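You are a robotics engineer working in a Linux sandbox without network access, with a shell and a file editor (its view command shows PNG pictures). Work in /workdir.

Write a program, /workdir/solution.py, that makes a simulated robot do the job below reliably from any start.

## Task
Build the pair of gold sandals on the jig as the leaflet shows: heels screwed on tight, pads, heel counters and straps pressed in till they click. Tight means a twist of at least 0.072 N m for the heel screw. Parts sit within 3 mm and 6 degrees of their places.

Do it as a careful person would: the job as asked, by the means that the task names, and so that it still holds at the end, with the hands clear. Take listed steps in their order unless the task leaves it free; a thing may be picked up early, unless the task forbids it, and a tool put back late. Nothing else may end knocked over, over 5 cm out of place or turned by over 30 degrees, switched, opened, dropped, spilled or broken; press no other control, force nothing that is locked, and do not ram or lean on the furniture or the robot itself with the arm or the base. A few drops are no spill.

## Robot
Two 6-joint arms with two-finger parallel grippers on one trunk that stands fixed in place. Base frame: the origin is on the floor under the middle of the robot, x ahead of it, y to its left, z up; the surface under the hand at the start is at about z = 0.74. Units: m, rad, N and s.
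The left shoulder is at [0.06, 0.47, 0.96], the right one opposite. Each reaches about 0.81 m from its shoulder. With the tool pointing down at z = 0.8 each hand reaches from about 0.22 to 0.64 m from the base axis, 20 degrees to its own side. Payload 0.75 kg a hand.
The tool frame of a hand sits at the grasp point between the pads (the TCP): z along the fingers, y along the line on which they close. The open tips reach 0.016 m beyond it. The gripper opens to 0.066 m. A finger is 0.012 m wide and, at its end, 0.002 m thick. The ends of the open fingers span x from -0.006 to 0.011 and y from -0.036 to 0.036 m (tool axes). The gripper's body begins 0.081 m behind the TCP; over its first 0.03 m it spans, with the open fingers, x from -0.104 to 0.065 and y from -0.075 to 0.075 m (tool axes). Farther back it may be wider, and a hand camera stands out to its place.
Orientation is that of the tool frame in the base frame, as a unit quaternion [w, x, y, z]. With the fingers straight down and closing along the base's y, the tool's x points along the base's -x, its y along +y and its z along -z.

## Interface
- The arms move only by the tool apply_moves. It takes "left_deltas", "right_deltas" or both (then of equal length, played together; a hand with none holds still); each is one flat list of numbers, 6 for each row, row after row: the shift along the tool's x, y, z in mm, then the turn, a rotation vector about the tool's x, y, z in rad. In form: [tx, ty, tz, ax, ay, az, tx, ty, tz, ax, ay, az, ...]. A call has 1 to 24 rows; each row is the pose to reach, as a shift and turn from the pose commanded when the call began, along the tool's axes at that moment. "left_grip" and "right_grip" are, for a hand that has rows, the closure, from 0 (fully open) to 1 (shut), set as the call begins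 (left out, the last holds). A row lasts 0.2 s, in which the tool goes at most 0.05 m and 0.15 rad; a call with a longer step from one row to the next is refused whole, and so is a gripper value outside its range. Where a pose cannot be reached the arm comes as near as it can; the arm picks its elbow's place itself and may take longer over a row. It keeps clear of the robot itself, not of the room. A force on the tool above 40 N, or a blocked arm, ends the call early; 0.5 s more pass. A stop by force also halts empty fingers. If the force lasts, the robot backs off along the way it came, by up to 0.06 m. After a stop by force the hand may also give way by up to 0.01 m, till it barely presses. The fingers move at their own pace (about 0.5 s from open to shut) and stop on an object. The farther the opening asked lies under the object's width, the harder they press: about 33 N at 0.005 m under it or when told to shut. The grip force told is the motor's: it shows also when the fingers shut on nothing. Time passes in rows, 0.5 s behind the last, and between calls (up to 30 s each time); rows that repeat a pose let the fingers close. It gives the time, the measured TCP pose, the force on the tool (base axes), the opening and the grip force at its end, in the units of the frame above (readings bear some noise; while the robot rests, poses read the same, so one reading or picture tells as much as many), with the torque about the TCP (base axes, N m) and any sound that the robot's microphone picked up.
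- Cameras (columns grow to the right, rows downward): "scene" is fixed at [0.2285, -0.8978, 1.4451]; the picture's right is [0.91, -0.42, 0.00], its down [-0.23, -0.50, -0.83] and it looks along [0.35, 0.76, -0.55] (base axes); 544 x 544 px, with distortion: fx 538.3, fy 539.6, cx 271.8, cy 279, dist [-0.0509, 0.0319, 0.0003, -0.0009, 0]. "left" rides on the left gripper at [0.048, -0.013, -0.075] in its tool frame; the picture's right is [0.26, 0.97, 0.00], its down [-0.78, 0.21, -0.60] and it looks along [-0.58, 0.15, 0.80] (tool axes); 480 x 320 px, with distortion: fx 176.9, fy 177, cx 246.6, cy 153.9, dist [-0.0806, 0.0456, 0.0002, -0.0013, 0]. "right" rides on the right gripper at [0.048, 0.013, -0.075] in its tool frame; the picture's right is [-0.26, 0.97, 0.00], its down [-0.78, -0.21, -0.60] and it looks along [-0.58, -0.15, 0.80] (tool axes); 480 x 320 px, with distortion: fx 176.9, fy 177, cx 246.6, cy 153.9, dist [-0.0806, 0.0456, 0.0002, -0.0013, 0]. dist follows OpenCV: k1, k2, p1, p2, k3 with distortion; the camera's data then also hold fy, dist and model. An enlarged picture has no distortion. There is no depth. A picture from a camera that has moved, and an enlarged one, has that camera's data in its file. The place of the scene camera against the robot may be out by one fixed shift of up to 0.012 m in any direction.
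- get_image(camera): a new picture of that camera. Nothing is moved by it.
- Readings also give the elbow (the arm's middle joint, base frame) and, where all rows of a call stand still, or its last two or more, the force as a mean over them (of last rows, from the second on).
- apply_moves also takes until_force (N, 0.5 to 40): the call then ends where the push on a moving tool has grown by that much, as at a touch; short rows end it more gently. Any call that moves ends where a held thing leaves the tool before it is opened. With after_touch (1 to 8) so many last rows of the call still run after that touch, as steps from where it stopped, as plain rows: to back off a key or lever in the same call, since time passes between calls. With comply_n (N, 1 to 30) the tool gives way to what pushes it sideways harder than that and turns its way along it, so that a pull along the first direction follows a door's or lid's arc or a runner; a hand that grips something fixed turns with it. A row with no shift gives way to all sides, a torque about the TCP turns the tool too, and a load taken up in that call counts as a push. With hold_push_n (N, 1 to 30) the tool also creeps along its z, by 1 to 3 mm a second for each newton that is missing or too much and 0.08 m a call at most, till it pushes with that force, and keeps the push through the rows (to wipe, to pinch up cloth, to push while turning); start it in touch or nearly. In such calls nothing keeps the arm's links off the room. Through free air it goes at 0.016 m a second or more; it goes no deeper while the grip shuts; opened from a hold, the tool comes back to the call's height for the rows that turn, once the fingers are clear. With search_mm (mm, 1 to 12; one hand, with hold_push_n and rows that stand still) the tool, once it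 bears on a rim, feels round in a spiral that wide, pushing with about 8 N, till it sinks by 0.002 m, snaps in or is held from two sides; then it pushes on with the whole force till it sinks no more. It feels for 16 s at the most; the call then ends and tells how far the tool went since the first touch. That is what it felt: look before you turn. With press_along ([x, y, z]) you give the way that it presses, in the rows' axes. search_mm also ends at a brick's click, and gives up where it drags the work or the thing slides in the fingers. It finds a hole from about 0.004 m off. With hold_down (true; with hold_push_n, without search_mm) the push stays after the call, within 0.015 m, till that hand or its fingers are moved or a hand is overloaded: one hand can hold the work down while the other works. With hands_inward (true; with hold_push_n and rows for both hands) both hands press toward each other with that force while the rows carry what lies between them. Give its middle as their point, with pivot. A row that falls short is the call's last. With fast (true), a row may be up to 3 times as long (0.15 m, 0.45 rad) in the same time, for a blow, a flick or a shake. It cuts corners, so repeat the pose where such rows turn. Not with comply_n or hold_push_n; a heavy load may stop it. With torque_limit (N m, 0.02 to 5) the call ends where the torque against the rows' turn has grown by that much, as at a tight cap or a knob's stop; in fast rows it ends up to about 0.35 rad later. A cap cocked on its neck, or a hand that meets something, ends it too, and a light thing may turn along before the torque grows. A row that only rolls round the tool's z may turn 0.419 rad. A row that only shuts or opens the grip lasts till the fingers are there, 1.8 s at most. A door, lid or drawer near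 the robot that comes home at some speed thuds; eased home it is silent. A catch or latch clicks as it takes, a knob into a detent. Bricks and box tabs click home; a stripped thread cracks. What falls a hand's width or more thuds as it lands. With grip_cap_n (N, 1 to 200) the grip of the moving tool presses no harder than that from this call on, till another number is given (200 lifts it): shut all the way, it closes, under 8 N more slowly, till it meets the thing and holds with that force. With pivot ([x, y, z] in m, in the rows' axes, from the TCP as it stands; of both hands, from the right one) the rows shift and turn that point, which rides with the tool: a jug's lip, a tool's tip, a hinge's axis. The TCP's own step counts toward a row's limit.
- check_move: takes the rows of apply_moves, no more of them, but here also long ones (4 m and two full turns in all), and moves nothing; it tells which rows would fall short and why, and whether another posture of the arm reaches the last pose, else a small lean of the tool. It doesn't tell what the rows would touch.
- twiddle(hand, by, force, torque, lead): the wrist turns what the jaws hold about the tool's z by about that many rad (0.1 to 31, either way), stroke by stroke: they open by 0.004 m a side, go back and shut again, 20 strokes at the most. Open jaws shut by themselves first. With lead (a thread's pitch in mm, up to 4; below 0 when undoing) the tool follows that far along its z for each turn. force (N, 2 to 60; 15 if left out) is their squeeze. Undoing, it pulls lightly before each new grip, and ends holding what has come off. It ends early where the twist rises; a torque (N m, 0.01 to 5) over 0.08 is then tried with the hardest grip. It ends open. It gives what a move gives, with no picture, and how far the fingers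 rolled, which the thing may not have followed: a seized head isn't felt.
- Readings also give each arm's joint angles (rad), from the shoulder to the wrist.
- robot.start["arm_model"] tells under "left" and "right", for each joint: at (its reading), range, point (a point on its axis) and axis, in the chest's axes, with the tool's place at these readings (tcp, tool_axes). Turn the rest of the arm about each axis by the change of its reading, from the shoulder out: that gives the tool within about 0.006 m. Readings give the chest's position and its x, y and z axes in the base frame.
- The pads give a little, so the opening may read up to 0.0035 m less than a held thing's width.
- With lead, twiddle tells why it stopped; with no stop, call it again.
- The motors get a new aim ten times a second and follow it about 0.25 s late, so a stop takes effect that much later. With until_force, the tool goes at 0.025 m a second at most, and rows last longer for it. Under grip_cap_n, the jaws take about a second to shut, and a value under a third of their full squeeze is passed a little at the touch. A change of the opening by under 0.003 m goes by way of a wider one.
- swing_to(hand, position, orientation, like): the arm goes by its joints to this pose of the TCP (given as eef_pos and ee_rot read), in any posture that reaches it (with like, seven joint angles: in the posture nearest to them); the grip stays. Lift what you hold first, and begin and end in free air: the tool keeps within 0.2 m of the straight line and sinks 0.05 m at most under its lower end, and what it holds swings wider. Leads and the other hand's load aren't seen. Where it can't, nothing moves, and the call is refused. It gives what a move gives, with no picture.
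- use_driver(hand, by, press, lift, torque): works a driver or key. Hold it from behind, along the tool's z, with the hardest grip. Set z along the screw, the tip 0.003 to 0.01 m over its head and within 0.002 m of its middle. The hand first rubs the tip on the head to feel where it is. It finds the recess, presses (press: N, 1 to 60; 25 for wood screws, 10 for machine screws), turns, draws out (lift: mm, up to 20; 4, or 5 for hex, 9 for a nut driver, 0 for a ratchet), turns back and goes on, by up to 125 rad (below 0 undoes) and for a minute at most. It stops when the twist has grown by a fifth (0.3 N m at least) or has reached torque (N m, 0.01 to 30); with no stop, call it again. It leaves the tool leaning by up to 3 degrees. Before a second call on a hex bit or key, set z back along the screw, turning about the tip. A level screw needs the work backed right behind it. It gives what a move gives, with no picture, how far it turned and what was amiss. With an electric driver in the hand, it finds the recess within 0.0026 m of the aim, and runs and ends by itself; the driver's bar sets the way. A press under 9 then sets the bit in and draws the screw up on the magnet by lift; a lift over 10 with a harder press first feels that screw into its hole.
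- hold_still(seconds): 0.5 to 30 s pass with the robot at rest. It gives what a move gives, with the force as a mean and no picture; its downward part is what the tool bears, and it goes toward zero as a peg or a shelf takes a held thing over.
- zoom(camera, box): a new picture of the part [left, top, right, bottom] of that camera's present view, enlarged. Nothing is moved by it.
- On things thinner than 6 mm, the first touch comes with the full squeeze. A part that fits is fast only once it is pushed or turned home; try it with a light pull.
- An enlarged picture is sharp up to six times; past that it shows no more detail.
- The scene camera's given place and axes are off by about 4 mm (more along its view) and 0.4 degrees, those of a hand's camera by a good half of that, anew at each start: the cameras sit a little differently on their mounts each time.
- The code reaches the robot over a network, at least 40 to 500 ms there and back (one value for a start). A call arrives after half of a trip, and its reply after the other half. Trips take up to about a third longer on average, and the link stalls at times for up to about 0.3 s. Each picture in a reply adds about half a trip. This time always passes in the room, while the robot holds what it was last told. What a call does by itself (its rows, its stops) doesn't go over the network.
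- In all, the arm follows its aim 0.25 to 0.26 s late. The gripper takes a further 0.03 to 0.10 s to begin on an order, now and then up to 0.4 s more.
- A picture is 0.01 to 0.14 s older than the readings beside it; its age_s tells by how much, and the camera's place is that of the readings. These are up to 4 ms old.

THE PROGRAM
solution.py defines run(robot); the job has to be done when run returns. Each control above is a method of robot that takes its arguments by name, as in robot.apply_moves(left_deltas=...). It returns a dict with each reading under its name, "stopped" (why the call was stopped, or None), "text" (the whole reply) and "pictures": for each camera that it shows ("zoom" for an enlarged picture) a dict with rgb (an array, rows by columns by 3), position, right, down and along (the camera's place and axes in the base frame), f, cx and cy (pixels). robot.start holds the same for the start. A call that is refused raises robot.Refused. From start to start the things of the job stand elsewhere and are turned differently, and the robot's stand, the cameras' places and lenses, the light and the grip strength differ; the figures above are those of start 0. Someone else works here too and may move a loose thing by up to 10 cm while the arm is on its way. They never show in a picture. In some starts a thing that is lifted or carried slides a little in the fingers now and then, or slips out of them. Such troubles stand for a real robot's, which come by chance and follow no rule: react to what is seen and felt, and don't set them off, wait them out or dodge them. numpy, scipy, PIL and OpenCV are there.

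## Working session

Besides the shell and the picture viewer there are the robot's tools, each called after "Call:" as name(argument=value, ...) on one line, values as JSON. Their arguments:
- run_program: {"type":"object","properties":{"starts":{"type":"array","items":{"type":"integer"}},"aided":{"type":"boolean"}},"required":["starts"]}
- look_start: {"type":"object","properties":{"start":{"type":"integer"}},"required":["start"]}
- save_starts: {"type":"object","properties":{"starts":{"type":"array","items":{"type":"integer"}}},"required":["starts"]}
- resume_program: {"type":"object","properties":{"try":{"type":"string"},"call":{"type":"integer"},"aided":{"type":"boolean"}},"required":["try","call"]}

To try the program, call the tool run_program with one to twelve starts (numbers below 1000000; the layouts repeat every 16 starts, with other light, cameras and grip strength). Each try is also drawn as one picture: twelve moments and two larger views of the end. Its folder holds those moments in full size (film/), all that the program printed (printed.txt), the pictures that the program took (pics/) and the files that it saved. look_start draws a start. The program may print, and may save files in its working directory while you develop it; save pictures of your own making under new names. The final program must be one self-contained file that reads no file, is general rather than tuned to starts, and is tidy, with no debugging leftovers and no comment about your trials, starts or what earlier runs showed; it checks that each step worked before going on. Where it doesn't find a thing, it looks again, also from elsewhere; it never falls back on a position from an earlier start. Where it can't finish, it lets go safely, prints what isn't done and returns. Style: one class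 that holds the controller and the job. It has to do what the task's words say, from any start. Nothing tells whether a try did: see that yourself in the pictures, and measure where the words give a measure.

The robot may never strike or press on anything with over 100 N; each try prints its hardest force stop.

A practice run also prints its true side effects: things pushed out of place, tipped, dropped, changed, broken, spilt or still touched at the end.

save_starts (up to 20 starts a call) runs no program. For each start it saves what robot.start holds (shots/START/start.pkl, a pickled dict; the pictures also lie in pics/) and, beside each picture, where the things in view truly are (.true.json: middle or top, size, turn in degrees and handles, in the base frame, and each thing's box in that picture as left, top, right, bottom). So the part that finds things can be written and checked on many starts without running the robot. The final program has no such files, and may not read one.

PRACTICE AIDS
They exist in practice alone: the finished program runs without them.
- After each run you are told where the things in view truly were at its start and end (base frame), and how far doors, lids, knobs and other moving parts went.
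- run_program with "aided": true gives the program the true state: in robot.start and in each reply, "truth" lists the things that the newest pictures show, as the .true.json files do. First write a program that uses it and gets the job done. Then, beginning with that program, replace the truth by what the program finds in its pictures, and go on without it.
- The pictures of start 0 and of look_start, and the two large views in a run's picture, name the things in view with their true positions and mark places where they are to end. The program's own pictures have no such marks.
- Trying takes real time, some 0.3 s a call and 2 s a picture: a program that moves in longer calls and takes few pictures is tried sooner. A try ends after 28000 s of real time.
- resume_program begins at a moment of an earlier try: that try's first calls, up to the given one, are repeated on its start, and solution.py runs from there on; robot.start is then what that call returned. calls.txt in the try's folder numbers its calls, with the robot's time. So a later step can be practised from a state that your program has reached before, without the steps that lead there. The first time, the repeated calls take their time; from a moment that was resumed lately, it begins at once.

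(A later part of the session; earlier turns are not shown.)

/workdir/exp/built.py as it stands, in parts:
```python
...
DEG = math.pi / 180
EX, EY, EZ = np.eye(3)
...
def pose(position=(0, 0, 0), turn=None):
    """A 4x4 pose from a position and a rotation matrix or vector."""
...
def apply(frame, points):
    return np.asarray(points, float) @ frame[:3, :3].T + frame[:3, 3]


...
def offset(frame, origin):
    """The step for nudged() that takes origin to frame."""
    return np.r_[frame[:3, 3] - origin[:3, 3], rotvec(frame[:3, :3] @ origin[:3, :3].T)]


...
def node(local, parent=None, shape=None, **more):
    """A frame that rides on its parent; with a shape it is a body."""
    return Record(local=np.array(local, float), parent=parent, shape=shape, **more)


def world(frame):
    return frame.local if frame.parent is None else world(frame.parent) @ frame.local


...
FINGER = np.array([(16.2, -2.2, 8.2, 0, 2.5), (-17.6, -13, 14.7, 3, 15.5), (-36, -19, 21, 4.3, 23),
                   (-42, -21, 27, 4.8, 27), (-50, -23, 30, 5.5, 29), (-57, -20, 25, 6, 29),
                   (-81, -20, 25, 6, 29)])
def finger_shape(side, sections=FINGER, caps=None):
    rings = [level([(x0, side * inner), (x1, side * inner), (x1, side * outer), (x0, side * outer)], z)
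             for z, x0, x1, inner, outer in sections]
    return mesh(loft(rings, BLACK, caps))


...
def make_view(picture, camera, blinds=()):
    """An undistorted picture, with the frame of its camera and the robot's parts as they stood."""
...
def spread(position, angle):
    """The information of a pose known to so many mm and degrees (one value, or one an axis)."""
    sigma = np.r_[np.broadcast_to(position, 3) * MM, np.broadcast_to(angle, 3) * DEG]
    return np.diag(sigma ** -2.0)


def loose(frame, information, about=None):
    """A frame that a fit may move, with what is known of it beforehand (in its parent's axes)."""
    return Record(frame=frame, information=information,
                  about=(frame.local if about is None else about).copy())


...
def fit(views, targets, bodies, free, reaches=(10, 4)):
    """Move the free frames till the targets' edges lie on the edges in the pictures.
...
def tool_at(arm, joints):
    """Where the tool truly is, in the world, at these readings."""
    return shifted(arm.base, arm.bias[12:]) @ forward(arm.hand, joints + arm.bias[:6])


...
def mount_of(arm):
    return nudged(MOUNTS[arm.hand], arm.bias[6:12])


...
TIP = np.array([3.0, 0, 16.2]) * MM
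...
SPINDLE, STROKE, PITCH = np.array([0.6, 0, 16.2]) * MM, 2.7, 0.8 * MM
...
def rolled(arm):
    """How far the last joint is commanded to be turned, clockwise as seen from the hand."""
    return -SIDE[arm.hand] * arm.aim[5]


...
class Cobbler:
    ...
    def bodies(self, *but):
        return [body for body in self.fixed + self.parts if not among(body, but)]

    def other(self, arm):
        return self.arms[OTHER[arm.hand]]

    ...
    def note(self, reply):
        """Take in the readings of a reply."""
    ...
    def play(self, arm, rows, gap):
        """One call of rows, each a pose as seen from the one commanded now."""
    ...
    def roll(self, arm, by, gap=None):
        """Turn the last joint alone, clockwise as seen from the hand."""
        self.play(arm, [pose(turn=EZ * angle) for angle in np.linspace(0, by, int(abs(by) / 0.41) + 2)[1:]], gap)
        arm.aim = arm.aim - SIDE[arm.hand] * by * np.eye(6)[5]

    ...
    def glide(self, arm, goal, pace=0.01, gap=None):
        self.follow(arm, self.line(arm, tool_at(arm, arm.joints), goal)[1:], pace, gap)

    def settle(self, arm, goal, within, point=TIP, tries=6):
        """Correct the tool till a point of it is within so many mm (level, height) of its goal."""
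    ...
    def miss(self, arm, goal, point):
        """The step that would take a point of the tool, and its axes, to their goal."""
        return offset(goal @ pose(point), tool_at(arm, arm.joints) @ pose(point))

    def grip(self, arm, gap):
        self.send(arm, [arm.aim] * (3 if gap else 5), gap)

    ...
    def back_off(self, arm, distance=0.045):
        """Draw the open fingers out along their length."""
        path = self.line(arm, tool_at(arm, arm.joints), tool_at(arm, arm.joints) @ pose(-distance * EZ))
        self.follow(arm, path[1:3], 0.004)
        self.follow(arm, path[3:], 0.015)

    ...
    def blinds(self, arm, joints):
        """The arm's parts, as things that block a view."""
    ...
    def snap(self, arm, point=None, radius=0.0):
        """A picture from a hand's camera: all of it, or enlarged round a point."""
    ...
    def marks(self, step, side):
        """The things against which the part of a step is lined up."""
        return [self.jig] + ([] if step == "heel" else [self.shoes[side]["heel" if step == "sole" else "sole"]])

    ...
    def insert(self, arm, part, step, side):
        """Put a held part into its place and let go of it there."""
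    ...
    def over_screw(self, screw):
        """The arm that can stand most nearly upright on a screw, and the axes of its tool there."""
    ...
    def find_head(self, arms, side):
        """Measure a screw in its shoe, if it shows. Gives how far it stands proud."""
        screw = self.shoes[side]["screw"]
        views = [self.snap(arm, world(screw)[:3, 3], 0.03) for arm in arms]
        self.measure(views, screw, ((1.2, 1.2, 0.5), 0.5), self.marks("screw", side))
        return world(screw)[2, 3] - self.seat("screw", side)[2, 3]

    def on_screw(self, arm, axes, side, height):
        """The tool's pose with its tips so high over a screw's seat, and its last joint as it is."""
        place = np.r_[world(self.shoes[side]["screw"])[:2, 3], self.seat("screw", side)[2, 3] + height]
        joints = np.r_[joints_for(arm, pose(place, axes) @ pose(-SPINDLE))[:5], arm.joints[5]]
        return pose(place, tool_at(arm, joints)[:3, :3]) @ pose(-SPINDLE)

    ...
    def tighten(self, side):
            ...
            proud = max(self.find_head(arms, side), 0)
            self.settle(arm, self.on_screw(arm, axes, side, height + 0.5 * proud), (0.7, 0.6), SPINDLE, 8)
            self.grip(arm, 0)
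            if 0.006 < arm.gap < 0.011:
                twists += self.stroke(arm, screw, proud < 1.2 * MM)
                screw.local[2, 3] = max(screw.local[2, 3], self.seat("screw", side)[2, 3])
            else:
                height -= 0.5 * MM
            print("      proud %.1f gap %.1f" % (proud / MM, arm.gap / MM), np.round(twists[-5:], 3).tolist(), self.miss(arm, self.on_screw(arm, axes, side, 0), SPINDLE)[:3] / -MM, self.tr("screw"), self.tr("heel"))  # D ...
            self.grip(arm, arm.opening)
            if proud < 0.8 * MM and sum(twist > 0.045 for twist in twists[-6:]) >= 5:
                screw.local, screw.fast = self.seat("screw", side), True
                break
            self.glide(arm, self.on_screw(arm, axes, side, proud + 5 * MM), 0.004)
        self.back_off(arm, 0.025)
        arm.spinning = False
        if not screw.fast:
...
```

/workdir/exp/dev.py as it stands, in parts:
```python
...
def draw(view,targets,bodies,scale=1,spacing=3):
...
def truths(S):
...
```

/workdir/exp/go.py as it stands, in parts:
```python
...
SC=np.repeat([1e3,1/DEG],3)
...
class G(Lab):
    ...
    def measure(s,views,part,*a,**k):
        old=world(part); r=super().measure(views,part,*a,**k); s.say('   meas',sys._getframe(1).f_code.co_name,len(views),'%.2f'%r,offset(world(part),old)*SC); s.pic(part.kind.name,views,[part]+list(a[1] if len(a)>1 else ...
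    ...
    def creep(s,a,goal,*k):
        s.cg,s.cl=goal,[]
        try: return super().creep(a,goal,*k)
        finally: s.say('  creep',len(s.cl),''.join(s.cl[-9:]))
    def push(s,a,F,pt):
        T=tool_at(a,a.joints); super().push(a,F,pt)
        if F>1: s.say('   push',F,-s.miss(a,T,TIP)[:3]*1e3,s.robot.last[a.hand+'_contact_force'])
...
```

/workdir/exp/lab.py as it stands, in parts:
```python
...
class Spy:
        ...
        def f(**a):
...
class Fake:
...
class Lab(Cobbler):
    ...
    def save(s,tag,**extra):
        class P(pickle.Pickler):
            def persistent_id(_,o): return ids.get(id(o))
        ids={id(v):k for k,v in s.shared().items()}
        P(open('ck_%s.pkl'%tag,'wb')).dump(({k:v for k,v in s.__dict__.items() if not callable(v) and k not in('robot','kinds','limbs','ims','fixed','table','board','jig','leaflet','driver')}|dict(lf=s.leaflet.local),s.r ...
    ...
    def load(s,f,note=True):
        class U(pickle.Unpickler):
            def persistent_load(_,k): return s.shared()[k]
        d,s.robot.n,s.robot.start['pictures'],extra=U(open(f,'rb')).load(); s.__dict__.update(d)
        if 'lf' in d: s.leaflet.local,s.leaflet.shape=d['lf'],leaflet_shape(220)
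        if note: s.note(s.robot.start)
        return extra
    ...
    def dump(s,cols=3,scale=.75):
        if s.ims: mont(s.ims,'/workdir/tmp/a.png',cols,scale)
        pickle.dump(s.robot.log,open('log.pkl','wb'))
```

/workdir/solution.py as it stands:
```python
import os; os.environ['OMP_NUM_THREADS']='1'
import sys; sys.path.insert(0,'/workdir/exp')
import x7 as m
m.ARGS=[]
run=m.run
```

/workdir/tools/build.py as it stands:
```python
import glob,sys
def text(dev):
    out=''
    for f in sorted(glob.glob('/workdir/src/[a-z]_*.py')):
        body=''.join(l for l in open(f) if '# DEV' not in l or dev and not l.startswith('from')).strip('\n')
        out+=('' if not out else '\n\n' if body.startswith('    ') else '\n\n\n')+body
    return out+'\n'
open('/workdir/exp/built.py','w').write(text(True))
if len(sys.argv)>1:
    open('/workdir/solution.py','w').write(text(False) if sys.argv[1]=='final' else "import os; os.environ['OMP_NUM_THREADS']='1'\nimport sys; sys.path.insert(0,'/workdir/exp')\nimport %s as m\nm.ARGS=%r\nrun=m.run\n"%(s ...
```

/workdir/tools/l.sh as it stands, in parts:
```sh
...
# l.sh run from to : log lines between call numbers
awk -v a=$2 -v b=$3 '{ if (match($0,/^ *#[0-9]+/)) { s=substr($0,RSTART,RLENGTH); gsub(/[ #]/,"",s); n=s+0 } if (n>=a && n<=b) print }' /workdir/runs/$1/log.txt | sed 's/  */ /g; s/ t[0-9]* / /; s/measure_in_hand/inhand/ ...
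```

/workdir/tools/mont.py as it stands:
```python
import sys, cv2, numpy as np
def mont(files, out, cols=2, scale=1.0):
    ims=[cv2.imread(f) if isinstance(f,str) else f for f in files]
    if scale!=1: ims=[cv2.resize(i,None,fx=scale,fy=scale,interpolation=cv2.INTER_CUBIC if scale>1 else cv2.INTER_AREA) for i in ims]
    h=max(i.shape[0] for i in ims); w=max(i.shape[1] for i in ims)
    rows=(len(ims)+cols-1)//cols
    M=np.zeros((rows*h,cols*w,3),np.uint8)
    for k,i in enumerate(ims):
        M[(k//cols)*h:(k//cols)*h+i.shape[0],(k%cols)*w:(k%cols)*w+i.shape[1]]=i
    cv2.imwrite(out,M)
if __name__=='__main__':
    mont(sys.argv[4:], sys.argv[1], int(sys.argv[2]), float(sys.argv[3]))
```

```bash
cd /workdir && grep proud runs/039_start0/printed.txt | sed 's/\[[-0-9., ]*\] \[/ [/' | cut -c1-150; ls runs/039_start0 runs/039_start0/v | tr '\n' ' '; python tools/mont.py tmp/a.png 1 1 $(ls runs/039_start0/v/* | tail -2); tail -12 runs/039_start0/calls.txt | tr '\n' ';'
```

```text
      proud 4.3 gap 7.4  [-0.2 -0.7  2.7] ([-77, -56, 68], 63.0, 0) ([-78, -56, 42], -89.0, 0)
      proud 3.7 gap 7.4  [-0.5 -1.7  2.5] ([-77, -56, 68], 116.0, 1) ([-78, -56, 42], -89.0, 1)
      proud 3.0 gap 7.4  [-0.4 -0.1  1.9] ([-77, -56, 67], 169.0, 0) ([-79, -56, 42], -89.0, 1)
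      proud 2.4 gap 7.4  [-0.2 -0.5  1.8] ([-77, -56, 67], -138.0, 1) ([-79, -56, 42], -89.0, 1)
      proud 1.8 gap 7.2  [-1.2 -0.7  1. ] ([-78, -55, 66], -85.0, 1) ([-79, -55, 42], -90.0, 1)
      proud 0.0 gap 7.4  [-0.2 -0.7  0.1] ([-77, -56, 65], -34.0, 1) ([-79, -56, 42], -91.0, 1)
      proud 0.0 gap 7.3  [-0.4 -0.4 -0.6] ([-77, -56, 64], 15.0, 0) ([-79, -55, 42], -92.0, 0)
runs/039_start0: calls.txt ck_424.pkl ck_440.pkl ck_458.pkl ck_473.pkl ck_490.pkl ck_502.pkl ck_521.pkl ck_544.pkl film film.png pics printed.txt solution.py v  runs/039_start0/v: 424_screw.jpg 440_screw.jpg 458_screw.jpg 473_screw.jpg 490_screw.jpg 502_screw.jpg 521_screw.jpg 544_screw.jpg 538 763.3 s apply_moves;539 764.3 s apply_moves;540 765.6 s apply_moves;541 767.6 s apply_moves;542 771.1 s apply_moves;543 771.3 s zoom;544 771.5 s zoom;545 773.6 s apply_moves;546 774.9 s apply_moves;547 776.2 s apply_moves;548 777.4 s apply_moves;549 778.8 s apply_moves;
```

View /workdir/tmp/a.png

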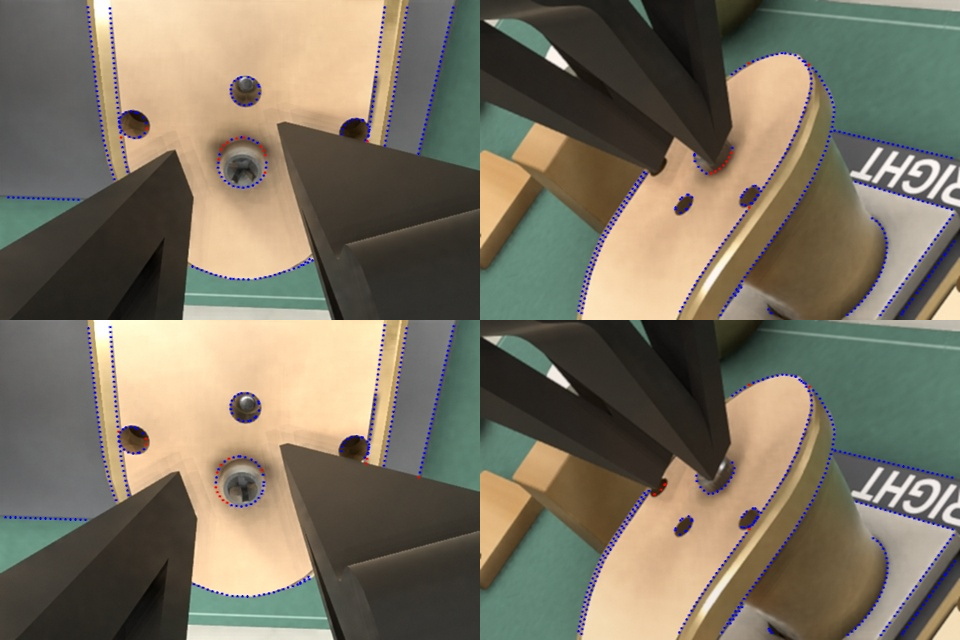

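```bash
cd /workdir && cat > exp/x7.py <<'E'
from go import *
import go
def run(robot):
    s=G(robot); s.B=truths(0)[0]; s.load('/workdir/runs/039_start0/ck_544.pkl'); s.say=lambda *a:0
    tr=s.tr; s.tr=lambda n:tr(n)[0]
    sc=s.shoes['right']['screw']; a=s.arms['right']; o=s.other(a); s.free_arms=lambda p:[a]; a,axes=s.over_screw(sc)
    s.roll(a,1.2); s.settle(a,s.on_screw(a,axes,'right',.0012),(.6,.6),SPINDLE)
    def look():
        V=[s.snap(x,world(sc)[:3,3],.03) for x in (a,o)]; s.measure(V,sc,((1.2,1.2,.5),.5),s.marks('screw','right'))
        print('believed',-s.miss(a,s.on_screw(a,axes,'right',0),SPINDLE)[:3]*1e3,[offset(v.camera.local,tool_at(x,x.joints)@mount_of(x))*SC for v,x in zip(V,(a,o))])
        v=V[1]; F=v.blinds[:2]; v.blinds=v.blinds[2:]; im=draw(v,F+[sc],s.bodies()+F,spacing=5); s.ims.append(cv2.resize(im[80:240,120:360],None,fx=2,fy=2,interpolation=cv2.INTER_CUBIC))
    look(); T=s.on_screw(a,axes,'right',0); s.creep(a,T,SPINDLE,0,-.005); print(s.cl); look()
    s.grip(a,0); print(a.gap); look(); s.push(a,6,world(sc)[:3,3])
    for k in range(14):
        s.roll(a,.3); print('%.3f %.1f'%(a.twist,a.gap*1e3),-s.miss(a,s.on_screw(a,axes,'right',0),SPINDLE)[:3]*1e3,s.tr('screw'),s.tr('heel')[1:])
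    look(); s.push(a,1,world(sc)[:3,3]); s.grip(a,a.opening); s.back_off(a,.025); s.save(str(s.robot.n)); print(s.robot.n); s.dump(2,1)
E
python tools/build.py x7
```

```text
(no output)
```

Call:
resume_program(try="039_start0", call=544, aided=true)

```text
start 0: the program ran to its end; ended at 818 s after 45 calls; force stops 0; side effects: none; picture: runs/040_start0/film.png
truly, at the start (base frame, m): block heel middle [0.626, 0.349, 0.774], turned 47.0 degrees; left sandal sole middle [0.505, 0.12, 0.775], turned -90.0 degrees; block heel middle [0.478, 0.409, 0.765], turned 120.0 degrees; right sandal sole middle [0.505, -0.24, 0.775], turned -90.0 degrees; heel pad middle [0.365, 0.225, 0.761], turned -90.0 degrees; heel counter middle [0.384, 0.288, 0.77], turned 166.0 degrees; wide strap middle [0.571, 0.42, 0.764], turned 160.0 degrees; bow strap middle [0.667, 0.193, 0.753], turned -148.0 degrees; heel pad middle [0.365, -0.345, 0.761], turned -90.0 degrees; heel counter middle [0.326, -0.271, 0.769], turned 138.0 degrees; wide strap middle [0.589, -0.323, 0.773], turned -94.0 degrees; bow strap middle [0.74, -0.474, 0.747], turned 43.0 degrees; sandal kit board middle [0.49, -0.06, 0.767], turned -90.0 degrees; sandal jig middle [0.505, -0.06, 0.756], turned -90.0 degrees; cross screwdriver middle [0.49, -0.438, 0.764], turned 0.0 degrees
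truly, at the end (base frame, m): block heel middle [0.411, -0.115, 0.782], turned -92.0 degrees; left sandal sole middle [0.504, -0.005, 0.783], turned -90.0 degrees; block heel middle [0.412, -0.005, 0.782], turned -90.0 degrees; right sandal sole middle [0.504, -0.116, 0.783], turned -90.0 degrees; heel screw middle [0.413, -0.115, 0.804], turned -91.0 degrees; heel pad middle [0.365, 0.225, 0.761], turned -90.0 degrees; heel counter middle [0.384, 0.288, 0.77], turned 166.0 degrees; bow strap middle [0.667, 0.193, 0.753], turned -148.0 degrees; heel pad middle [0.365, -0.345, 0.761], turned -90.0 degrees; heel counter middle [0.326, -0.271, 0.769], turned 138.0 degrees; wide strap middle [0.589, -0.323, 0.773], turned -94.0 degrees; bow strap middle [0.74, -0.474, 0.747], turned 43.0 degrees; sandal kit board middle [0.49, -0.06, 0.767], turned -90.0 degrees; sandal jig middle [0.504, -0.06, 0.756], turned -90.0 degrees; sandal leaflet middle [0.797, -0.054, 0.873], turned -86.0 degrees; cross screwdriver middle [0.49, -0.438, 0.764], turned 0.0 degrees
believed [-1.6 -0.7  0.6] [array([ 0.1,  0.6,  0.2,  0.2, -0. , -0.1]), array([-0.2,  0.1, -1.1, -0. , -0.1,  0.1])]
['(-1.3 -0.4 0.2|1)', '(-0.7 -1.4 -0.3|0)', '(-1.1 -1.4 -1.9|0)', '(-0.9 -1.3 -2.0|3)', '(-0.7 -1.1 -2.0|3)', '(0.9 0.7 -1.9|6)', '(0.9 0.8 -2.0|5)', '(0.9 0.9 -1.9|4)', '(0.9 0.9 -1.9|4)']
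believed [ 0.4  0.9 -2. ] [array([0.2, 0.7, 0.3, 0.2, 0. , 0. ]), array([-0.1,  0. , -0.9,  0. , -0.1,  0. ])]
0.0077
believed [-0.4 -0.1 -2. ] [array([ 0.2,  0.7,  0.6,  0.1,  0. , -0. ]), array([-0.1,  0.1, -0.8,  0. , -0.1,  0.1])]
0.080 7.7 [-0.5 -0.6 -2.1] ([-77, -55, 64], -1.0, 0) (-92.0, 0)
0.110 8.0 [-0.7 -0.7 -2.1] ([-77, -55, 64], -15.0, 1) (-92.0, 0)
0.100 7.6 [-0.9 -0.6 -2. ] ([-77, -55, 64], -30.0, 1) (-92.0, 1)
0.090 7.6 [-0.7 -0.8 -2. ] ([-77, -55, 64], -44.0, 1) (-92.0, 1)
0.079 7.6 [-0.4 -1.1 -2. ] ([-77, -55, 64], -59.0, 0) (-92.0, 0)
0.058 8.0 [-0.3 -1.4 -2. ] ([-77, -55, 64], -74.0, 0) (-92.0, 0)
0.122 8.0 [-0.3 -1.3 -2. ] ([-77, -55, 64], -80.0, 0) (-92.0, 0)
0.120 8.0 [ 0.2 -1.6 -2.1] ([-77, -55, 64], -82.0, 0) (-92.0, 0)
0.131 7.8 [ 0.4 -1.8 -2.1] ([-77, -55, 64], -84.0, 0) (-92.0, 0)
0.120 7.8 [ 0.6 -2.2 -2.1] ([-77, -55, 64], -85.0, 0) (-93.0, 0)
0.120 7.8 [ 0.2 -2.  -2.2] ([-77, -55, 64], -87.0, 1) (-93.0, 0)
0.131 8.0 [-0.4 -1.3 -2.3] ([-77, -55, 64], -88.0, 0) (-93.0, 0)
0.091 8.0 [-0.6 -0.3 -2.1] ([-77, -55, 64], -90.0, 0) (-93.0, 0)
0.109 7.8 [-0.3 -0.1 -2. ] ([-77, -55, 64], -91.0, 0) (-93.0, 0)
believed [ 0.1  0.7 -2.3] [array([ 0.2,  1. ,  0.8,  0.2,  0.1, -0.1]), array([ 0. ,  0.4, -1. , -0.1, -0.1,  0.1])]
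589
```

View /workdir/tmp/a.png

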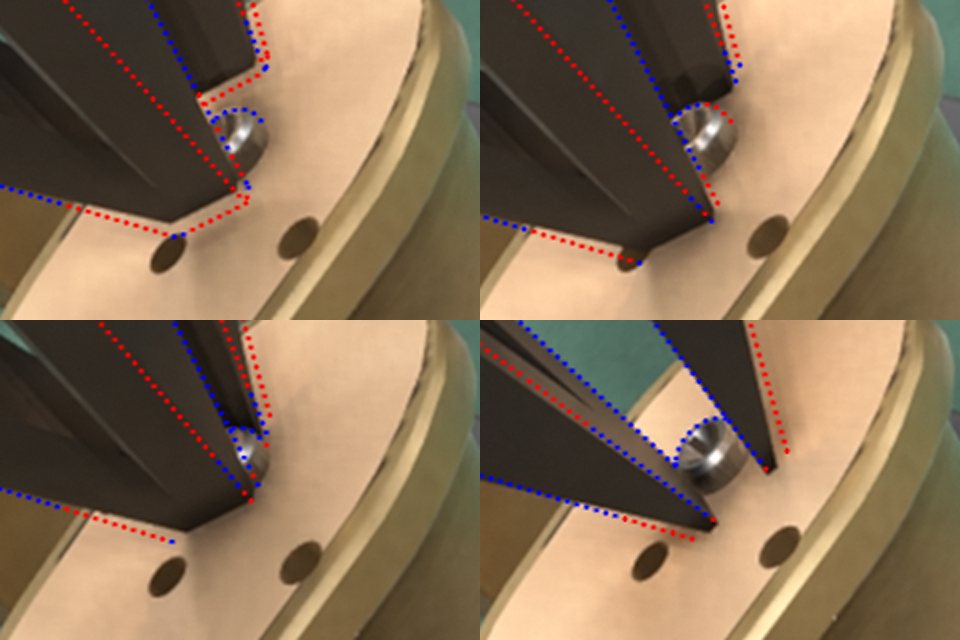

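```bash
cd /workdir && cat exp/x5.py | head -30; sed -n 1,12p exp/off.py; sed -n '/^def make_view/,/^def loose/p' src/d_vision.py | grep -A1 '^def '; grep -A22 '^def draw' exp/dev.py
```

```text
from x1 import *
def pack(s,v):
    return dict(png=cv2.imencode('.png',v.rgb)[1],cam=v.camera.local,f=v.f,centre=v.centre,white=v.white,arms=v.arms,hand=v.hand)
class C(X):
    def snap(s,a,*k,**o):
        v=super().snap(a,*k,**o); v.arms={h:(x.joints,x.gap) for h,x in s.arms.items()}; v.hand=a.hand; return v
    def survey(s,a):
        v=super().survey(a); v.tiles=[]
        if len(a.sightings)>1:
            for u in(120,360):
                for w in(80,240):
                    e,r=sight(v,np.array([u,w])); p=e+r[0]; v.tiles.append(s.snap(a,p,82/177*project(v,p)[1]))
        return v
def run(robot):
    s=C(robot); S=int(os.getcwd().split('start')[-1]); s.find_board(); out={'tour':[],'near':[]}; B,_=truths(S); s.B=B
    for a in s.arms.values(): s.survey(a)
    for a in s.arms.values(): s.swing(a,a.joints)
    F=[]
    for a in s.arms.values(): s.grip(a,0); F.append(s.grip(a,0)[a.hand+'_finger_force']); s.grip(a,WIDEST)
    known={}
    z=s.robot.__getattr__('zoom')
    def zoom(**k):
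        r=z(**k)
        for t in r.get('truth',[]):
            if 'centre' in t: known[(t['name'],)+tuple(np.round(t['centre'],3))]=t
        return r
    s.robot.zoom=zoom
    for h in('right','left'):
        V=s.tour(s.arms[h]); out['tour']+=[[pack(s,x) for x in [v]+v.tiles] for v in V]; print(h,[int(v.found) for v in V]); s.park(s.arms[h])
    out['truth0']=list(known.values())
from x1 import *
s=X(Fake(0)); P0=list(s.parts)
def load(S):
    o=pickle.load(open(f'/workdir/tmp/tour{S}.pkl','rb')); s.arms=o['arms']; s.B=truths(S)[0]; s.parts=list(P0); return o
def unpack(d):
    a=s.arms[d['hand']]
    for h,(q,g) in d['arms'].items(): s.arms[h].joints,s.arms[h].gap=q,g
    v=make_view(dict(rgb=cv2.imdecode(d['png'],1),f=d['f'],cx=d['centre'][0]+.5,cy=d['centre'][1]+.5),node(tool_at(a,a.joints)@mount_of(a)),[b for x in s.arms.values() for b in s.blinds(x,x.joints)]); balance(v,s.bodies()); return v
def make_view(picture, camera, blinds=()):
    """An undistorted picture, with the frame of its camera and the robot's parts as they stood."""
--
def project(view, points):
    """Pixels and depths of world points."""
--
def sight(view, pixels):
    """The eye and the unit rays through pixels."""
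--
def framed(view, pixels, margin=0):
    return np.all((pixels >= margin) & (pixels <= view.size - 1 - margin), -1)
--
def lookup(image, pixels):
    flat = np.reshape(pixels, (-1, 2)).astype(np.float32)
--
def pixel_grid(view, step):
    return np.stack(np.meshgrid(*(np.arange(step / 2, n, step) for n in view.size)), -1)
--
def balance(view, bodies):
    """Work out the picture's exposure and colour cast from the surfaces it should show."""
--
def outline(view, body, bodies, spacing):
    """Points along the edges of a body that should show, with the paint on either side."""
--
def find_edges(trace, reach, choices=4):
    """Search across each outline point for steps in colour that could be that edge."""
--
def edge_errors(trace, blur):
    """How far each outline point is from its likely edge (pixels), how sure that is, and the
--
def spread(position, angle):
    """The information of a pose known to so many mm and degrees (one value, or one an axis)."""
--
def loose(frame, information, about=None):
def draw(view,targets,bodies,scale=1,spacing=3):
    im=cv2.resize(view.rgb[...,::-1],None,fx=scale,fy=scale,interpolation=cv2.INTER_CUBIC)
    for b in targets:
        t=outline(view,b,bodies,spacing)
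        if not len(t.points): continue
        find_edges(t,4); s=edge_errors(t,.8).sure
        for p,k in zip(t.pixels,s):
            cv2.circle(im,tuple(int(round(v*16)) for v in (p+.5)*scale-.5),10,(255,0,0) if k>.4 else (0,0,255),-1,cv2.LINE_AA,4)
    return im
def shapefit(groups,params,builders,reaches,prior=3.,fixed=(),verbose=True):
    """groups: list of (views,targets,bodies,free); builders: list of (fn(params)->pieces, [bodies])"""
    keys=[(k,i) for k in params if k not in fixed for i in range(np.size(params[k]))]
    for k in params: params[k]=np.array(params[k],float)
    p0={k:v.copy() for k,v in params.items()}
    pts=lambda fn:np.vstack([p.points for p in fn(params)])
    free=[]
    for g in groups:
        for f in g[3]:
            if not among(f,free): free.append(f)
    idx={id(f.frame):k for k,f in enumerate(free)}
    n=len(keys); size=n+6*len(free)
    for reach in reaches:
        D={}
```

```bash
cd /workdir && cat > exp/fing.py <<'E'
from off import *
np.set_printoptions(precision=1,suppress=True,linewidth=200)
ims=[];D=[]
for S in (16,17,18,19,20,21,22,24,25,26,27):
    o=load(S)
    for h in HANDS:
        a=s.arms[h]; T=[t for t in o['tour'] if t[0]['hand']==h]
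        ds=[d for t in T[2:] for d in t[1:]]
        cam=node(mount_of(a)); V=[]
        for d in ds:
            v=make_view(dict(rgb=cv2.imdecode(d['png'],1),f=d['f'],cx=d['centre'][0]+.5,cy=d['centre'][1]+.5),cam,[]); v.white=d['white']; V.append(v)
        gap=ds[0]['arms'][h][1]; F=[node(pose(EY*k*gap/2),shape=finger_shape(k,FINGER[:2])) for k in (1,-1)]
        r=fit(V,F,F,[loose(cam,spread(3,.05))],(10,6,4)); d=offset(cam.local,mount_of(a))*np.repeat([1e3,1/DEG],3); D.append(d)
        print(S,h,'gap %.1f'%(gap*1e3),'mount',a.bias[6:9]*1e3,a.bias[9:12]/DEG,'base',a.bias[12:]*1e3,'fingers say',d[:3],r.share)
        if S==16: ims+=[draw(v,F,F) for v in V[:4]]
D=np.array(D)
for k in (0,1): print(D[k::2].mean(0),D[k::2].std(0))
mont([ims[k] for k in (0,2,1,3)],'/workdir/tmp/a.png',2)
E
cd exp && python fing.py
```

```text
16 left gap 65.5 mount [-0.3  0.3  3.6] [ 0.1 -0.1 -0. ] base [-6.1  6.1  0.2] fingers say [-0.8  0.1 -0.7] [0.6 0.6]
16 right gap 65.8 mount [ 0.4  1.6 -2. ] [-0.2  0.2 -0. ] base [-1.8  3.5 -1. ] fingers say [-0.5  0.  -0.8] [0.5 0.6]
17 left gap 65.7 mount [-3.9  0.9  5.5] [ 0.1  0.1 -0. ] base [-12.5   3.8  -0.5] fingers say [-1.   0.3 -0.7] [0.6 0.6]
17 right gap 65.8 mount [-1.6 -2.4  1.6] [-0.3  0.   0. ] base [ 2.9  8.9 -0.4] fingers say [-0.7 -0.4  0.1] [0.5 0.6]
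18 left gap 66.3 mount [-3.2  2.8  5. ] [-0.  0. -0.] base [10.6  3.9 -0.8] fingers say [-0.1 -0.2 -0.6] [0.6 0.6]
18 right gap 66.3 mount [-0.7 -0.2  2.5] [-0.1  0.1  0. ] base [-3.6  1.4 -1.3] fingers say [-0.3 -0.1 -0.5] [0.5 0.6]
19 left gap 66.0 mount [ 0.8  1.7 -3.4] [ 0.   0.3 -0. ] base [4.6 1.4 0.3] fingers say [-1.   0.8 -1.2] [0.6 0.5]
19 right gap 66.1 mount [-1.7 -2.8  1.3] [-0.1 -0.1  0. ] base [-3.   0.3 -0.9] fingers say [-0.5 -0.1 -0.7] [0.6 0.6]
20 left gap 66.1 mount [ 0.1  1.  -1.7] [-0.2  0.  -0. ] base [ 1.2 -3.7 -0. ] fingers say [-1.1  0.  -1.6] [0.6 0.5]
20 right gap 66.1 mount [ 2.3 -1.7 -2.5] [-0. -0.  0.] base [-1.3 -6.8  0.4] fingers say [-0.4 -0.  -1.2] [0.5 0.6]
21 left gap 65.5 mount [ 1.2 -2.4 -0.7] [-0.1  0.   0. ] base [ 4.8 -5.9 -0.9] fingers say [-0.9 -0.  -0.4] [0.6 0.6]
21 right gap 65.8 mount [ 1.2  0.5 -3.4] [-0.1  0.3  0. ] base [ 9.1 -7.5 -0.5] fingers say [-0.5 -0.3  0. ] [0.5 0.6]
22 left gap 65.6 mount [-2.7 -0.7  2.8] [0.2 0.3 0. ] base [ 3.4 -1.9  0. ] fingers say [-0.6 -0.  -0.1] [0.6 0.5]
22 right gap 65.8 mount [-5.9 -3.5  4.3] [-0.1  0.   0. ] base [-10.7  -1.6  -3.4] fingers say [-0.6  1.3  1.2] [0.6 0.6]
24 left gap 65.9 mount [ 2.7 -0.7 -5.6] [ 0.1  0.  -0. ] base [  2.6 -10.4   0. ] fingers say [-1.2  0.3 -1.2] [0.6 0.5]
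24 right gap 65.9 mount [-1.1  0.6  0.2] [-0.1  0.1 -0. ] base [ 5.6 -7.8  0.3] fingers say [-0.7  0.  -0.4] [0.5 0.6]
25 left gap 65.7 mount [-6.4  2.   5.3] [-0.2  0.   0. ] base [ 2.3 -1.5 -0.4] fingers say [-0.8 -0.5  0.1] [0.6 0.6]
25 right gap 65.5 mount [ 0.3 -1.3 -0.1] [-0.4 -0.   0. ] base [ 3.7 -3.4 -1.1] fingers say [-0.5 -0.2 -0.2] [0.5 0.6]
26 left gap 65.4 mount [ 3.1  1.1 -1. ] [-0.1 -0.4 -0. ] base [ 5.8  0.2 -0.1] fingers say [-0.7  0.6 -0.4] [0.6 0.6]
26 right gap 66.1 mount [-2.   1.2  0.9] [ 0.1  0.1 -0. ] base [19.5 -1.2 -0.3] fingers say [-0.3 -0.1 -1. ] [0.5 0.6]
27 left gap 65.8 mount [-1.3  1.1  3.6] [ 0. -0.  0.] base [12.8 -0.9 -0.7] fingers say [-1.2  0.3 -0.3] [0.6 0.6]
27 right gap 66.1 mount [ 2.   0.8 -4.1] [0.1 0.2 0. ] base [ 7.2  3.2 -1. ] fingers say [-0.3  0.1 -1. ] [0.5 0.6]
[-0.8  0.1 -0.6  0.1  0.2 -0.1] [0.3 0.3 0.5 0.  0.  0.1]
[-0.5  0.  -0.4 -0.   0.2  0. ] [0.1 0.4 0.6 0.  0.  0. ]
```

View /workdir/tmp/a.png

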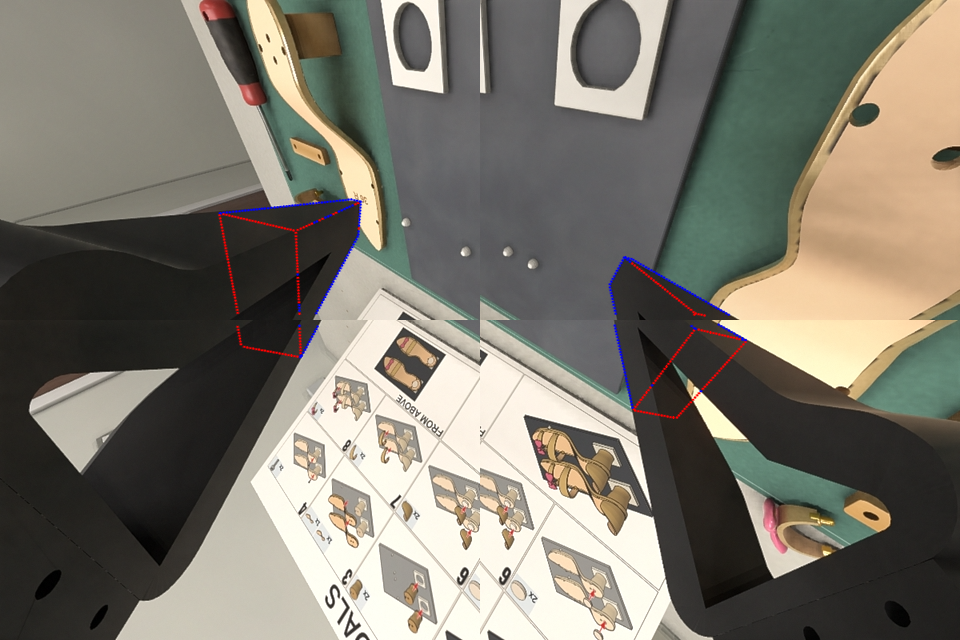

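```bash
cd /workdir && ls runs/040_start0/pics | head -20 | tr '\n' ' '; ls runs/034_start0/pics | wc -l; cat $(ls runs/040_start0/pics/*.json | tail -2 | head -1) | tr -d ' \n' | cut -c1-500; sed -n '/^def make_view/,/^def project/p' src/d_vision.py; python tools/mont.py tmp/a.png 1 1 $(ls runs/040_start0/v/* | head -2)
```

```text
595_zoom.json 595_zoom.png 603_zoom.json 603_zoom.png 604_zoom.json 604_zoom.png 616_zoom.json 616_zoom.png 617_zoom.json 617_zoom.png 619_zoom.json 619_zoom.png 620_zoom.json 620_zoom.png 636_zoom.json 636_zoom.png 637_zoom.json 637_zoom.png 376
{"position":[0.4386,-0.0729,0.9002],"right":[0.8356,-0.5492,0.0076],"down":[-0.4482,-0.6738,0.5875],"along":[-0.3176,-0.4944,-0.8091],"f":510.2,"cx":259.1,"cy":240.1,"age_s":0.123}
def make_view(picture, camera, blinds=()):
    """An undistorted picture, with the frame of its camera and the robot's parts as they stood."""
    rgb = picture["rgb"]
    tone = tones(rgb[::4, ::4]).reshape(-1, 3)
    grey = tone[(np.abs(tone[:, 1] - 0.05) < 0.22) & (np.abs(tone[:, 2]) < 0.1) & (tone[:, 0] > 4.7)]
    white = np.median(grey, 0) if len(grey) > 100 else np.array([5.15, 0.06, -0.02])
    return Record(rgb=rgb, camera=camera, blinds=list(blinds), f=float(picture["f"]), white=white,
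                  centre=np.array([picture["cx"], picture["cy"]], float) - PIXEL_MIDDLE,
                  size=np.array(rgb.shape[1::-1]),
                  smooth=cv2.GaussianBlur(rgb.astype(np.float32), (0, 0), 0.7))


PIXEL_MIDDLE = 0.5


def project(view, points):
```

View /workdir/tmp/a.png

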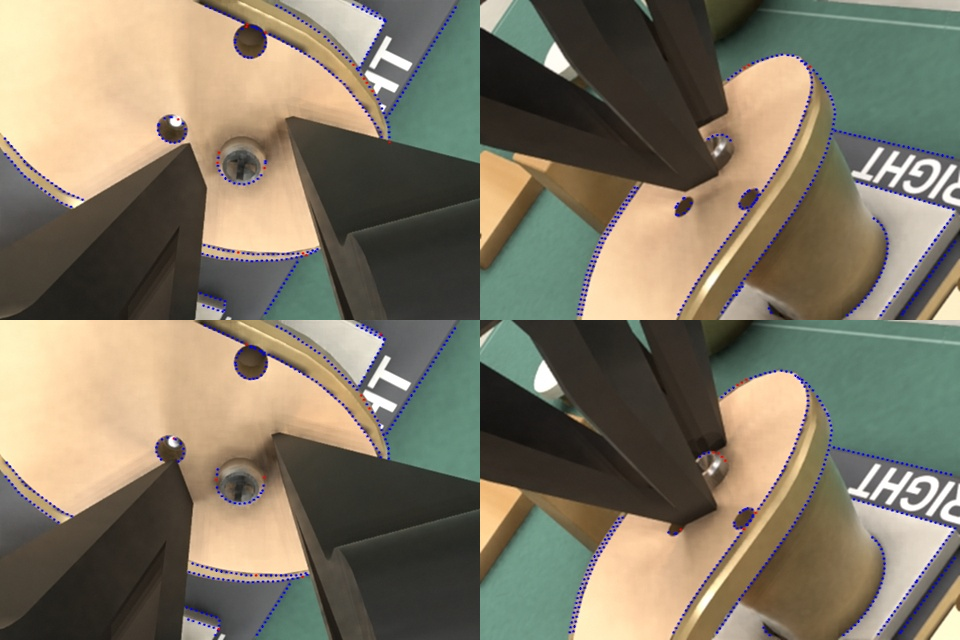

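```bash
cd /workdir && cat > /tmp/f.py <<'E'
import sys; sys.path.insert(0,'/workdir/exp')
from lab import *
import json,glob
np.set_printoptions(precision=1,suppress=True,linewidth=200); SC=np.repeat([1e3,1/DEG],3)
s=Lab(Fake(0))
for ck in ['034_start0/ck_417']+['039_start0/ck_%d'%k for k in (424,440,473,502,544)]+['040_start0/ck_589']:
    s.load('/workdir/runs/%s.pkl'%ck,False); print(ck,[offset(world(p),np.eye(4))*SC for k,p in s.shoes['right'].items()])
a=s.arms['right']; print(a.bias[:6]*1e3,a.bias[6:9]*1e3,a.bias[9:12]/DEG,a.bias[12:]*1e3,len(a.sightings))
def V(f,cam):
    d=json.load(open(f)); d['rgb']=cv2.imread(f[:-4]+'png')[...,::-1].copy(); return make_view(d,cam,[])
for fs,gap in ((['/workdir/runs/040_start0/pics/603_zoom.json'],.018),([f for f in sorted(glob.glob('/workdir/runs/034_start0/pics/*_zoom.json'))[60:85]],.066)):
    cam=node(mount_of(a)); W=[V(f,cam) for f in fs]; F=[node(pose(EY*k*gap/2),shape=finger_shape(k,FINGER[:2])) for k in (1,-1)]
    r=fit(W,F,F,[loose(cam,spread(3,.02))],(10,6,4)); print(offset(cam.local,mount_of(a))*SC,r.share)
for q,c,I in a.sightings: print(offset(c,tool_at(a,q)@mount_of(a))*SC,'tilt %.0f'%(np.arccos(-tool_at(a,q)[2,2])/DEG))
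E
python /tmp/f.py
```

```text
034_start0/ck_417 [array([-76.3, -54.5,  17.4,   0.1,   0.1,   0.9]), array([-75.6, -55.6,  17.1,  -0.3,  -0. ,   0.4]), array([-75.6, -55.1,  74.7,  -0.3,   0.5,   3.8])]
039_start0/ck_424 [array([-76.3, -54.5,  17.4,   0.1,   0.1,   0.9]), array([-76.1, -56.4,  17.2,  -0.5,   0.1,   0.4]), array([-76. , -55.7,  74.5,  -0.3,   0.5,   3.8])]
039_start0/ck_440 [array([-76.3, -54.5,  17.4,   0.1,   0.1,   0.9]), array([-77.1, -56.7,  17.1,  -0.5,   0.1,   0.4]), array([-76.4, -56.1,  73.8,  -0.3,   0.4,   3.8])]
039_start0/ck_473 [array([-76.3, -54.5,  17.4,   0.1,   0.1,   0.9]), array([-77.3, -56.4,  16.9,  -0.5,  -0. ,   0.4]), array([-76.4, -55.8,  72.3,  -0.2,   0.3,   3.8])]
039_start0/ck_502 [array([-76.3, -54.5,  17.4,   0.1,   0.1,   0.9]), array([-77.3, -56.8,  16.9,  -0.5,   0. ,   0.5]), array([-76.6, -55.5,  69.7,  -0.3,   0.4,   3.7])]
039_start0/ck_544 [array([-76.3, -54.5,  17.4,   0.1,   0.1,   0.9]), array([-77.1, -56.7,  16.8,  -0.5,   0. ,  -0. ]), array([-76.8, -55.5,  69.8,  -0.3,   0.4,   3.7])]
040_start0/ck_589 [array([-76.3, -54.5,  17.4,   0.1,   0.1,   0.9]), array([-76.5, -54.9,  17.5,  -0.3,   0. ,  -0.5]), array([-76.5, -55.1,  69.6,  -0.3,   0.4,   3.7])]
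[-3.1  0.  -5.4  5.8 15.  39.8] [-2.7  2.7  1.7] [-0.2 -0.2 -0. ] [ 0.9 -3.7 -2. ] 10
[-1.  -0.5  2.7 -0.   0.  -0. ] [0.6 0.7]
[-0.1 -0.   0.4  0.   0.  -0. ] [0.5 0.6]
[ 0.9 -0.6  1.   0.1  0.   0.1] tilt 1
[-0.3 -0.6 -0.2  0.   0.1  0.1] tilt 7
[ 0.6 -0.   0.5  0.   0.2 -0.1] tilt 24
[ 0.1  0.3  0.6  0.1  0.2 -0. ] tilt 36
[0.3 0.1 0.4 0.  0.  0. ] tilt 24
[ 0.6 -0.2 -0.9 -0.   0.2 -0. ] tilt 16
[ 0.5 -0.4 -0.7  0.1  0.   0.1] tilt 25
[-0.1 -0.1  0.3  0.  -0.1  0. ] tilt 49
[ 0.6  1.1 -0.1 -0.2  0.1 -0. ] tilt 46
[ 1.4 -0.6 -2.2  0.2  0.2  0.1] tilt 20
```

```bash
cd /workdir && cat > exp/x7.py <<'E'
from go import *
def run(robot):
    s=G(robot); s.B=truths(0)[0]; s.load('/workdir/runs/040_start0/ck_589.pkl'); s.say=lambda *a:0
    a=s.arms['right']; o=s.other(a)
    for g in (.066,.045,.025,.008,0.):
        s.grip(a,g); T=tool_at(a,a.joints); V=[s.snap(x,apply(T,TIP),.045) for x in (a,o)]; t=node(T)
        for v in V: v.blinds=[]
        for W in (V[:1],V):
            F=[node(pose(EY*k*a.gap/2),t,finger_shape(k,FINGER[:2])) for k in (1,-1)]
            r=fit(W,F,s.bodies()+F,[loose(f,spread((.01 if len(W)==1 else 2,2,3),.01)) for f in F],(14,10,6,4)); print('%.1f'%(a.gap*1e3),[(f.local[:3,3]-EY*k*a.gap/2)*1e3 for f,k in zip(F,(1,-1))],end=' ')
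        print(a.squeeze)
E
python tools/build.py x7
```

```text
(no output)
```

Call:
resume_program(try="040_start0", call=589)

```text
start 0: the program ran to its end; ended at 834 s after 15 calls; force stops 0; side effects: none; picture: runs/041_start0/film.png
truly, at the start (base frame, m): block heel middle [0.626, 0.349, 0.774], turned 47.0 degrees; left sandal sole middle [0.505, 0.12, 0.775], turned -90.0 degrees; block heel middle [0.478, 0.409, 0.765], turned 120.0 degrees; right sandal sole middle [0.505, -0.24, 0.775], turned -90.0 degrees; heel pad middle [0.365, 0.225, 0.761], turned -90.0 degrees; heel counter middle [0.384, 0.288, 0.77], turned 166.0 degrees; wide strap middle [0.571, 0.42, 0.764], turned 160.0 degrees; bow strap middle [0.667, 0.193, 0.753], turned -148.0 degrees; heel pad middle [0.365, -0.345, 0.761], turned -90.0 degrees; heel counter middle [0.326, -0.271, 0.769], turned 138.0 degrees; wide strap middle [0.589, -0.323, 0.773], turned -94.0 degrees; bow strap middle [0.74, -0.474, 0.747], turned 43.0 degrees; sandal kit board middle [0.49, -0.06, 0.767], turned -90.0 degrees; sandal jig middle [0.505, -0.06, 0.756], turned -90.0 degrees; cross screwdriver middle [0.49, -0.438, 0.764], turned 0.0 degrees
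truly, at the end (base frame, m): block heel middle [0.411, -0.115, 0.782], turned -92.0 degrees; left sandal sole middle [0.504, -0.005, 0.783], turned -90.0 degrees; block heel middle [0.412, -0.005, 0.782], turned -90.0 degrees; right sandal sole middle [0.504, -0.116, 0.783], turned -90.0 degrees; heel screw middle [0.413, -0.115, 0.804], turned -91.0 degrees; heel pad middle [0.365, 0.225, 0.761], turned -90.0 degrees; heel counter middle [0.384, 0.288, 0.77], turned 166.0 degrees; bow strap middle [0.667, 0.193, 0.753], turned -148.0 degrees; heel pad middle [0.365, -0.345, 0.761], turned -90.0 degrees; heel counter middle [0.326, -0.271, 0.769], turned 138.0 degrees; wide strap middle [0.589, -0.323, 0.773], turned -94.0 degrees; bow strap middle [0.74, -0.474, 0.747], turned 43.0 degrees; sandal kit board middle [0.49, -0.06, 0.767], turned -90.0 degrees; sandal jig middle [0.504, -0.06, 0.756], turned -90.0 degrees; sandal leaflet middle [0.797, -0.054, 0.873], turned -86.0 degrees; cross screwdriver middle [0.49, -0.438, 0.764], turned 0.0 degrees
66.0 [array([-0. ,  0.1, -0.5]), array([ 0. , -0.1, -0.1])] 66.0 [array([ 0.7, -0.3, -2.3]), array([ 0. , -0.1, -0.4])] 0.1
45.1 [array([-0. ,  0. , -0.3]), array([-0. ,  0.1, -0.2])] 45.1 [array([ 0.6, -0.2, -1.9]), array([ 0. ,  0. , -0.7])] 0.1
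25.1 [array([-0. ,  0.1, -0.5]), array([-0. ,  0.1, -0.3])] 25.1 [array([ 0.4, -0.1, -1.7]), array([-0.2, -0.2, -0.2])] 0.0
8.1 [array([ 0. ,  0.3, -0.6]), array([-0. ,  0.1, -0.2])] 8.1 [array([ 0.2, -0.4, -0.3]), array([-0.2, -0.1, -0.2])] 0.0
0.3 [array([-0. , -0.9, -0.1]), array([-0. ,  1.8,  0.3])] 0.3 [array([ 1. , -1.2, -1.9]), array([ 0.6,  1. , -2.4])] 26.2
```

```bash
cd /workdir && grep -h pinch runs/034_start*/log.txt | awk '{print $4,$(NF>12?11:10),$10}' | head -0; for s in 0 1 2 6 11; do grep -h pinch runs/034_start$s/log.txt | sed 's/.*pinch //; s/\[.*//' | awk '{printf "%s:%s ",substr($1,1,1),$NF}'; echo; done; cat > exp/x7.py <<'E'
from go import *
def run(robot):
    s=G(robot); s.B=truths(0)[0]; s.load('/workdir/runs/040_start0/ck_589.pkl'); s.say=lambda *a:0
    tr=s.tr; s.tr=lambda n:tr(n)[0]
    sc=s.shoes['right']['screw']; a=s.arms['right']; o=s.other(a); s.free_arms=lambda p:[a]; a,axes=s.over_screw(sc)
    def rep(tag): print(tag,'%.2f %.1f'%(a.twist,a.gap*1e3),s.tr('screw')[1:],end='; ')
    for mode in ('stop','stop','fast','impact','impact'):
        s.roll(a,-STROKE-rolled(a)); s.glide(a,s.on_screw(a,axes,'right',.005)); s.find_head([a,o],'right'); s.creep(a,s.on_screw(a,axes,'right',0),SPINDLE,0,-.005)
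        s.grip(a,0); s.push(a,4,world(sc)[:3,3]); rep(mode)
        if mode=='stop':
            for k in range(2): s.play(a,[pose(turn=EZ*.4*(i//4+1)) for i in range(24)],None); a.aim[5]+=2.4; rep('')
        if mode=='fast':
            for k in range(4): s.note(s.robot.apply_moves(right_deltas=[0,0,0,0,0,.44,0,0,0,0,0,.88],fast=True)); a.aim[5]+=.88; rep('')
        if mode=='impact':
            for k in range(5): s.grip(a,.02); s.roll(a,1.,0); rep('')
        print(); s.push(a,1,world(sc)[:3,3]); s.grip(a,a.opening); s.glide(a,s.on_screw(a,axes,'right',.005))
    s.back_off(a,.025); s.save(str(s.robot.n)); print(s.robot.n)
E
python tools/build.py x7
```

```text
l:33.1 l:32.5 l:32.1 r:33.1 l:33.1 l:33.6 
l:32.7 l:33.1 l:33.2 r:32.4 l:33.8 l:32.9 
l:33.5 l:33.3 l:32.4 l:33.2 r:0.1 #:MISHAP r:33.2 l:32.8 
l:33.2 l:33.0 l:32.7 l:32.8 r:32.7 l:32.9 
grep: runs/034_start11/log.txt: No such file or directory
```

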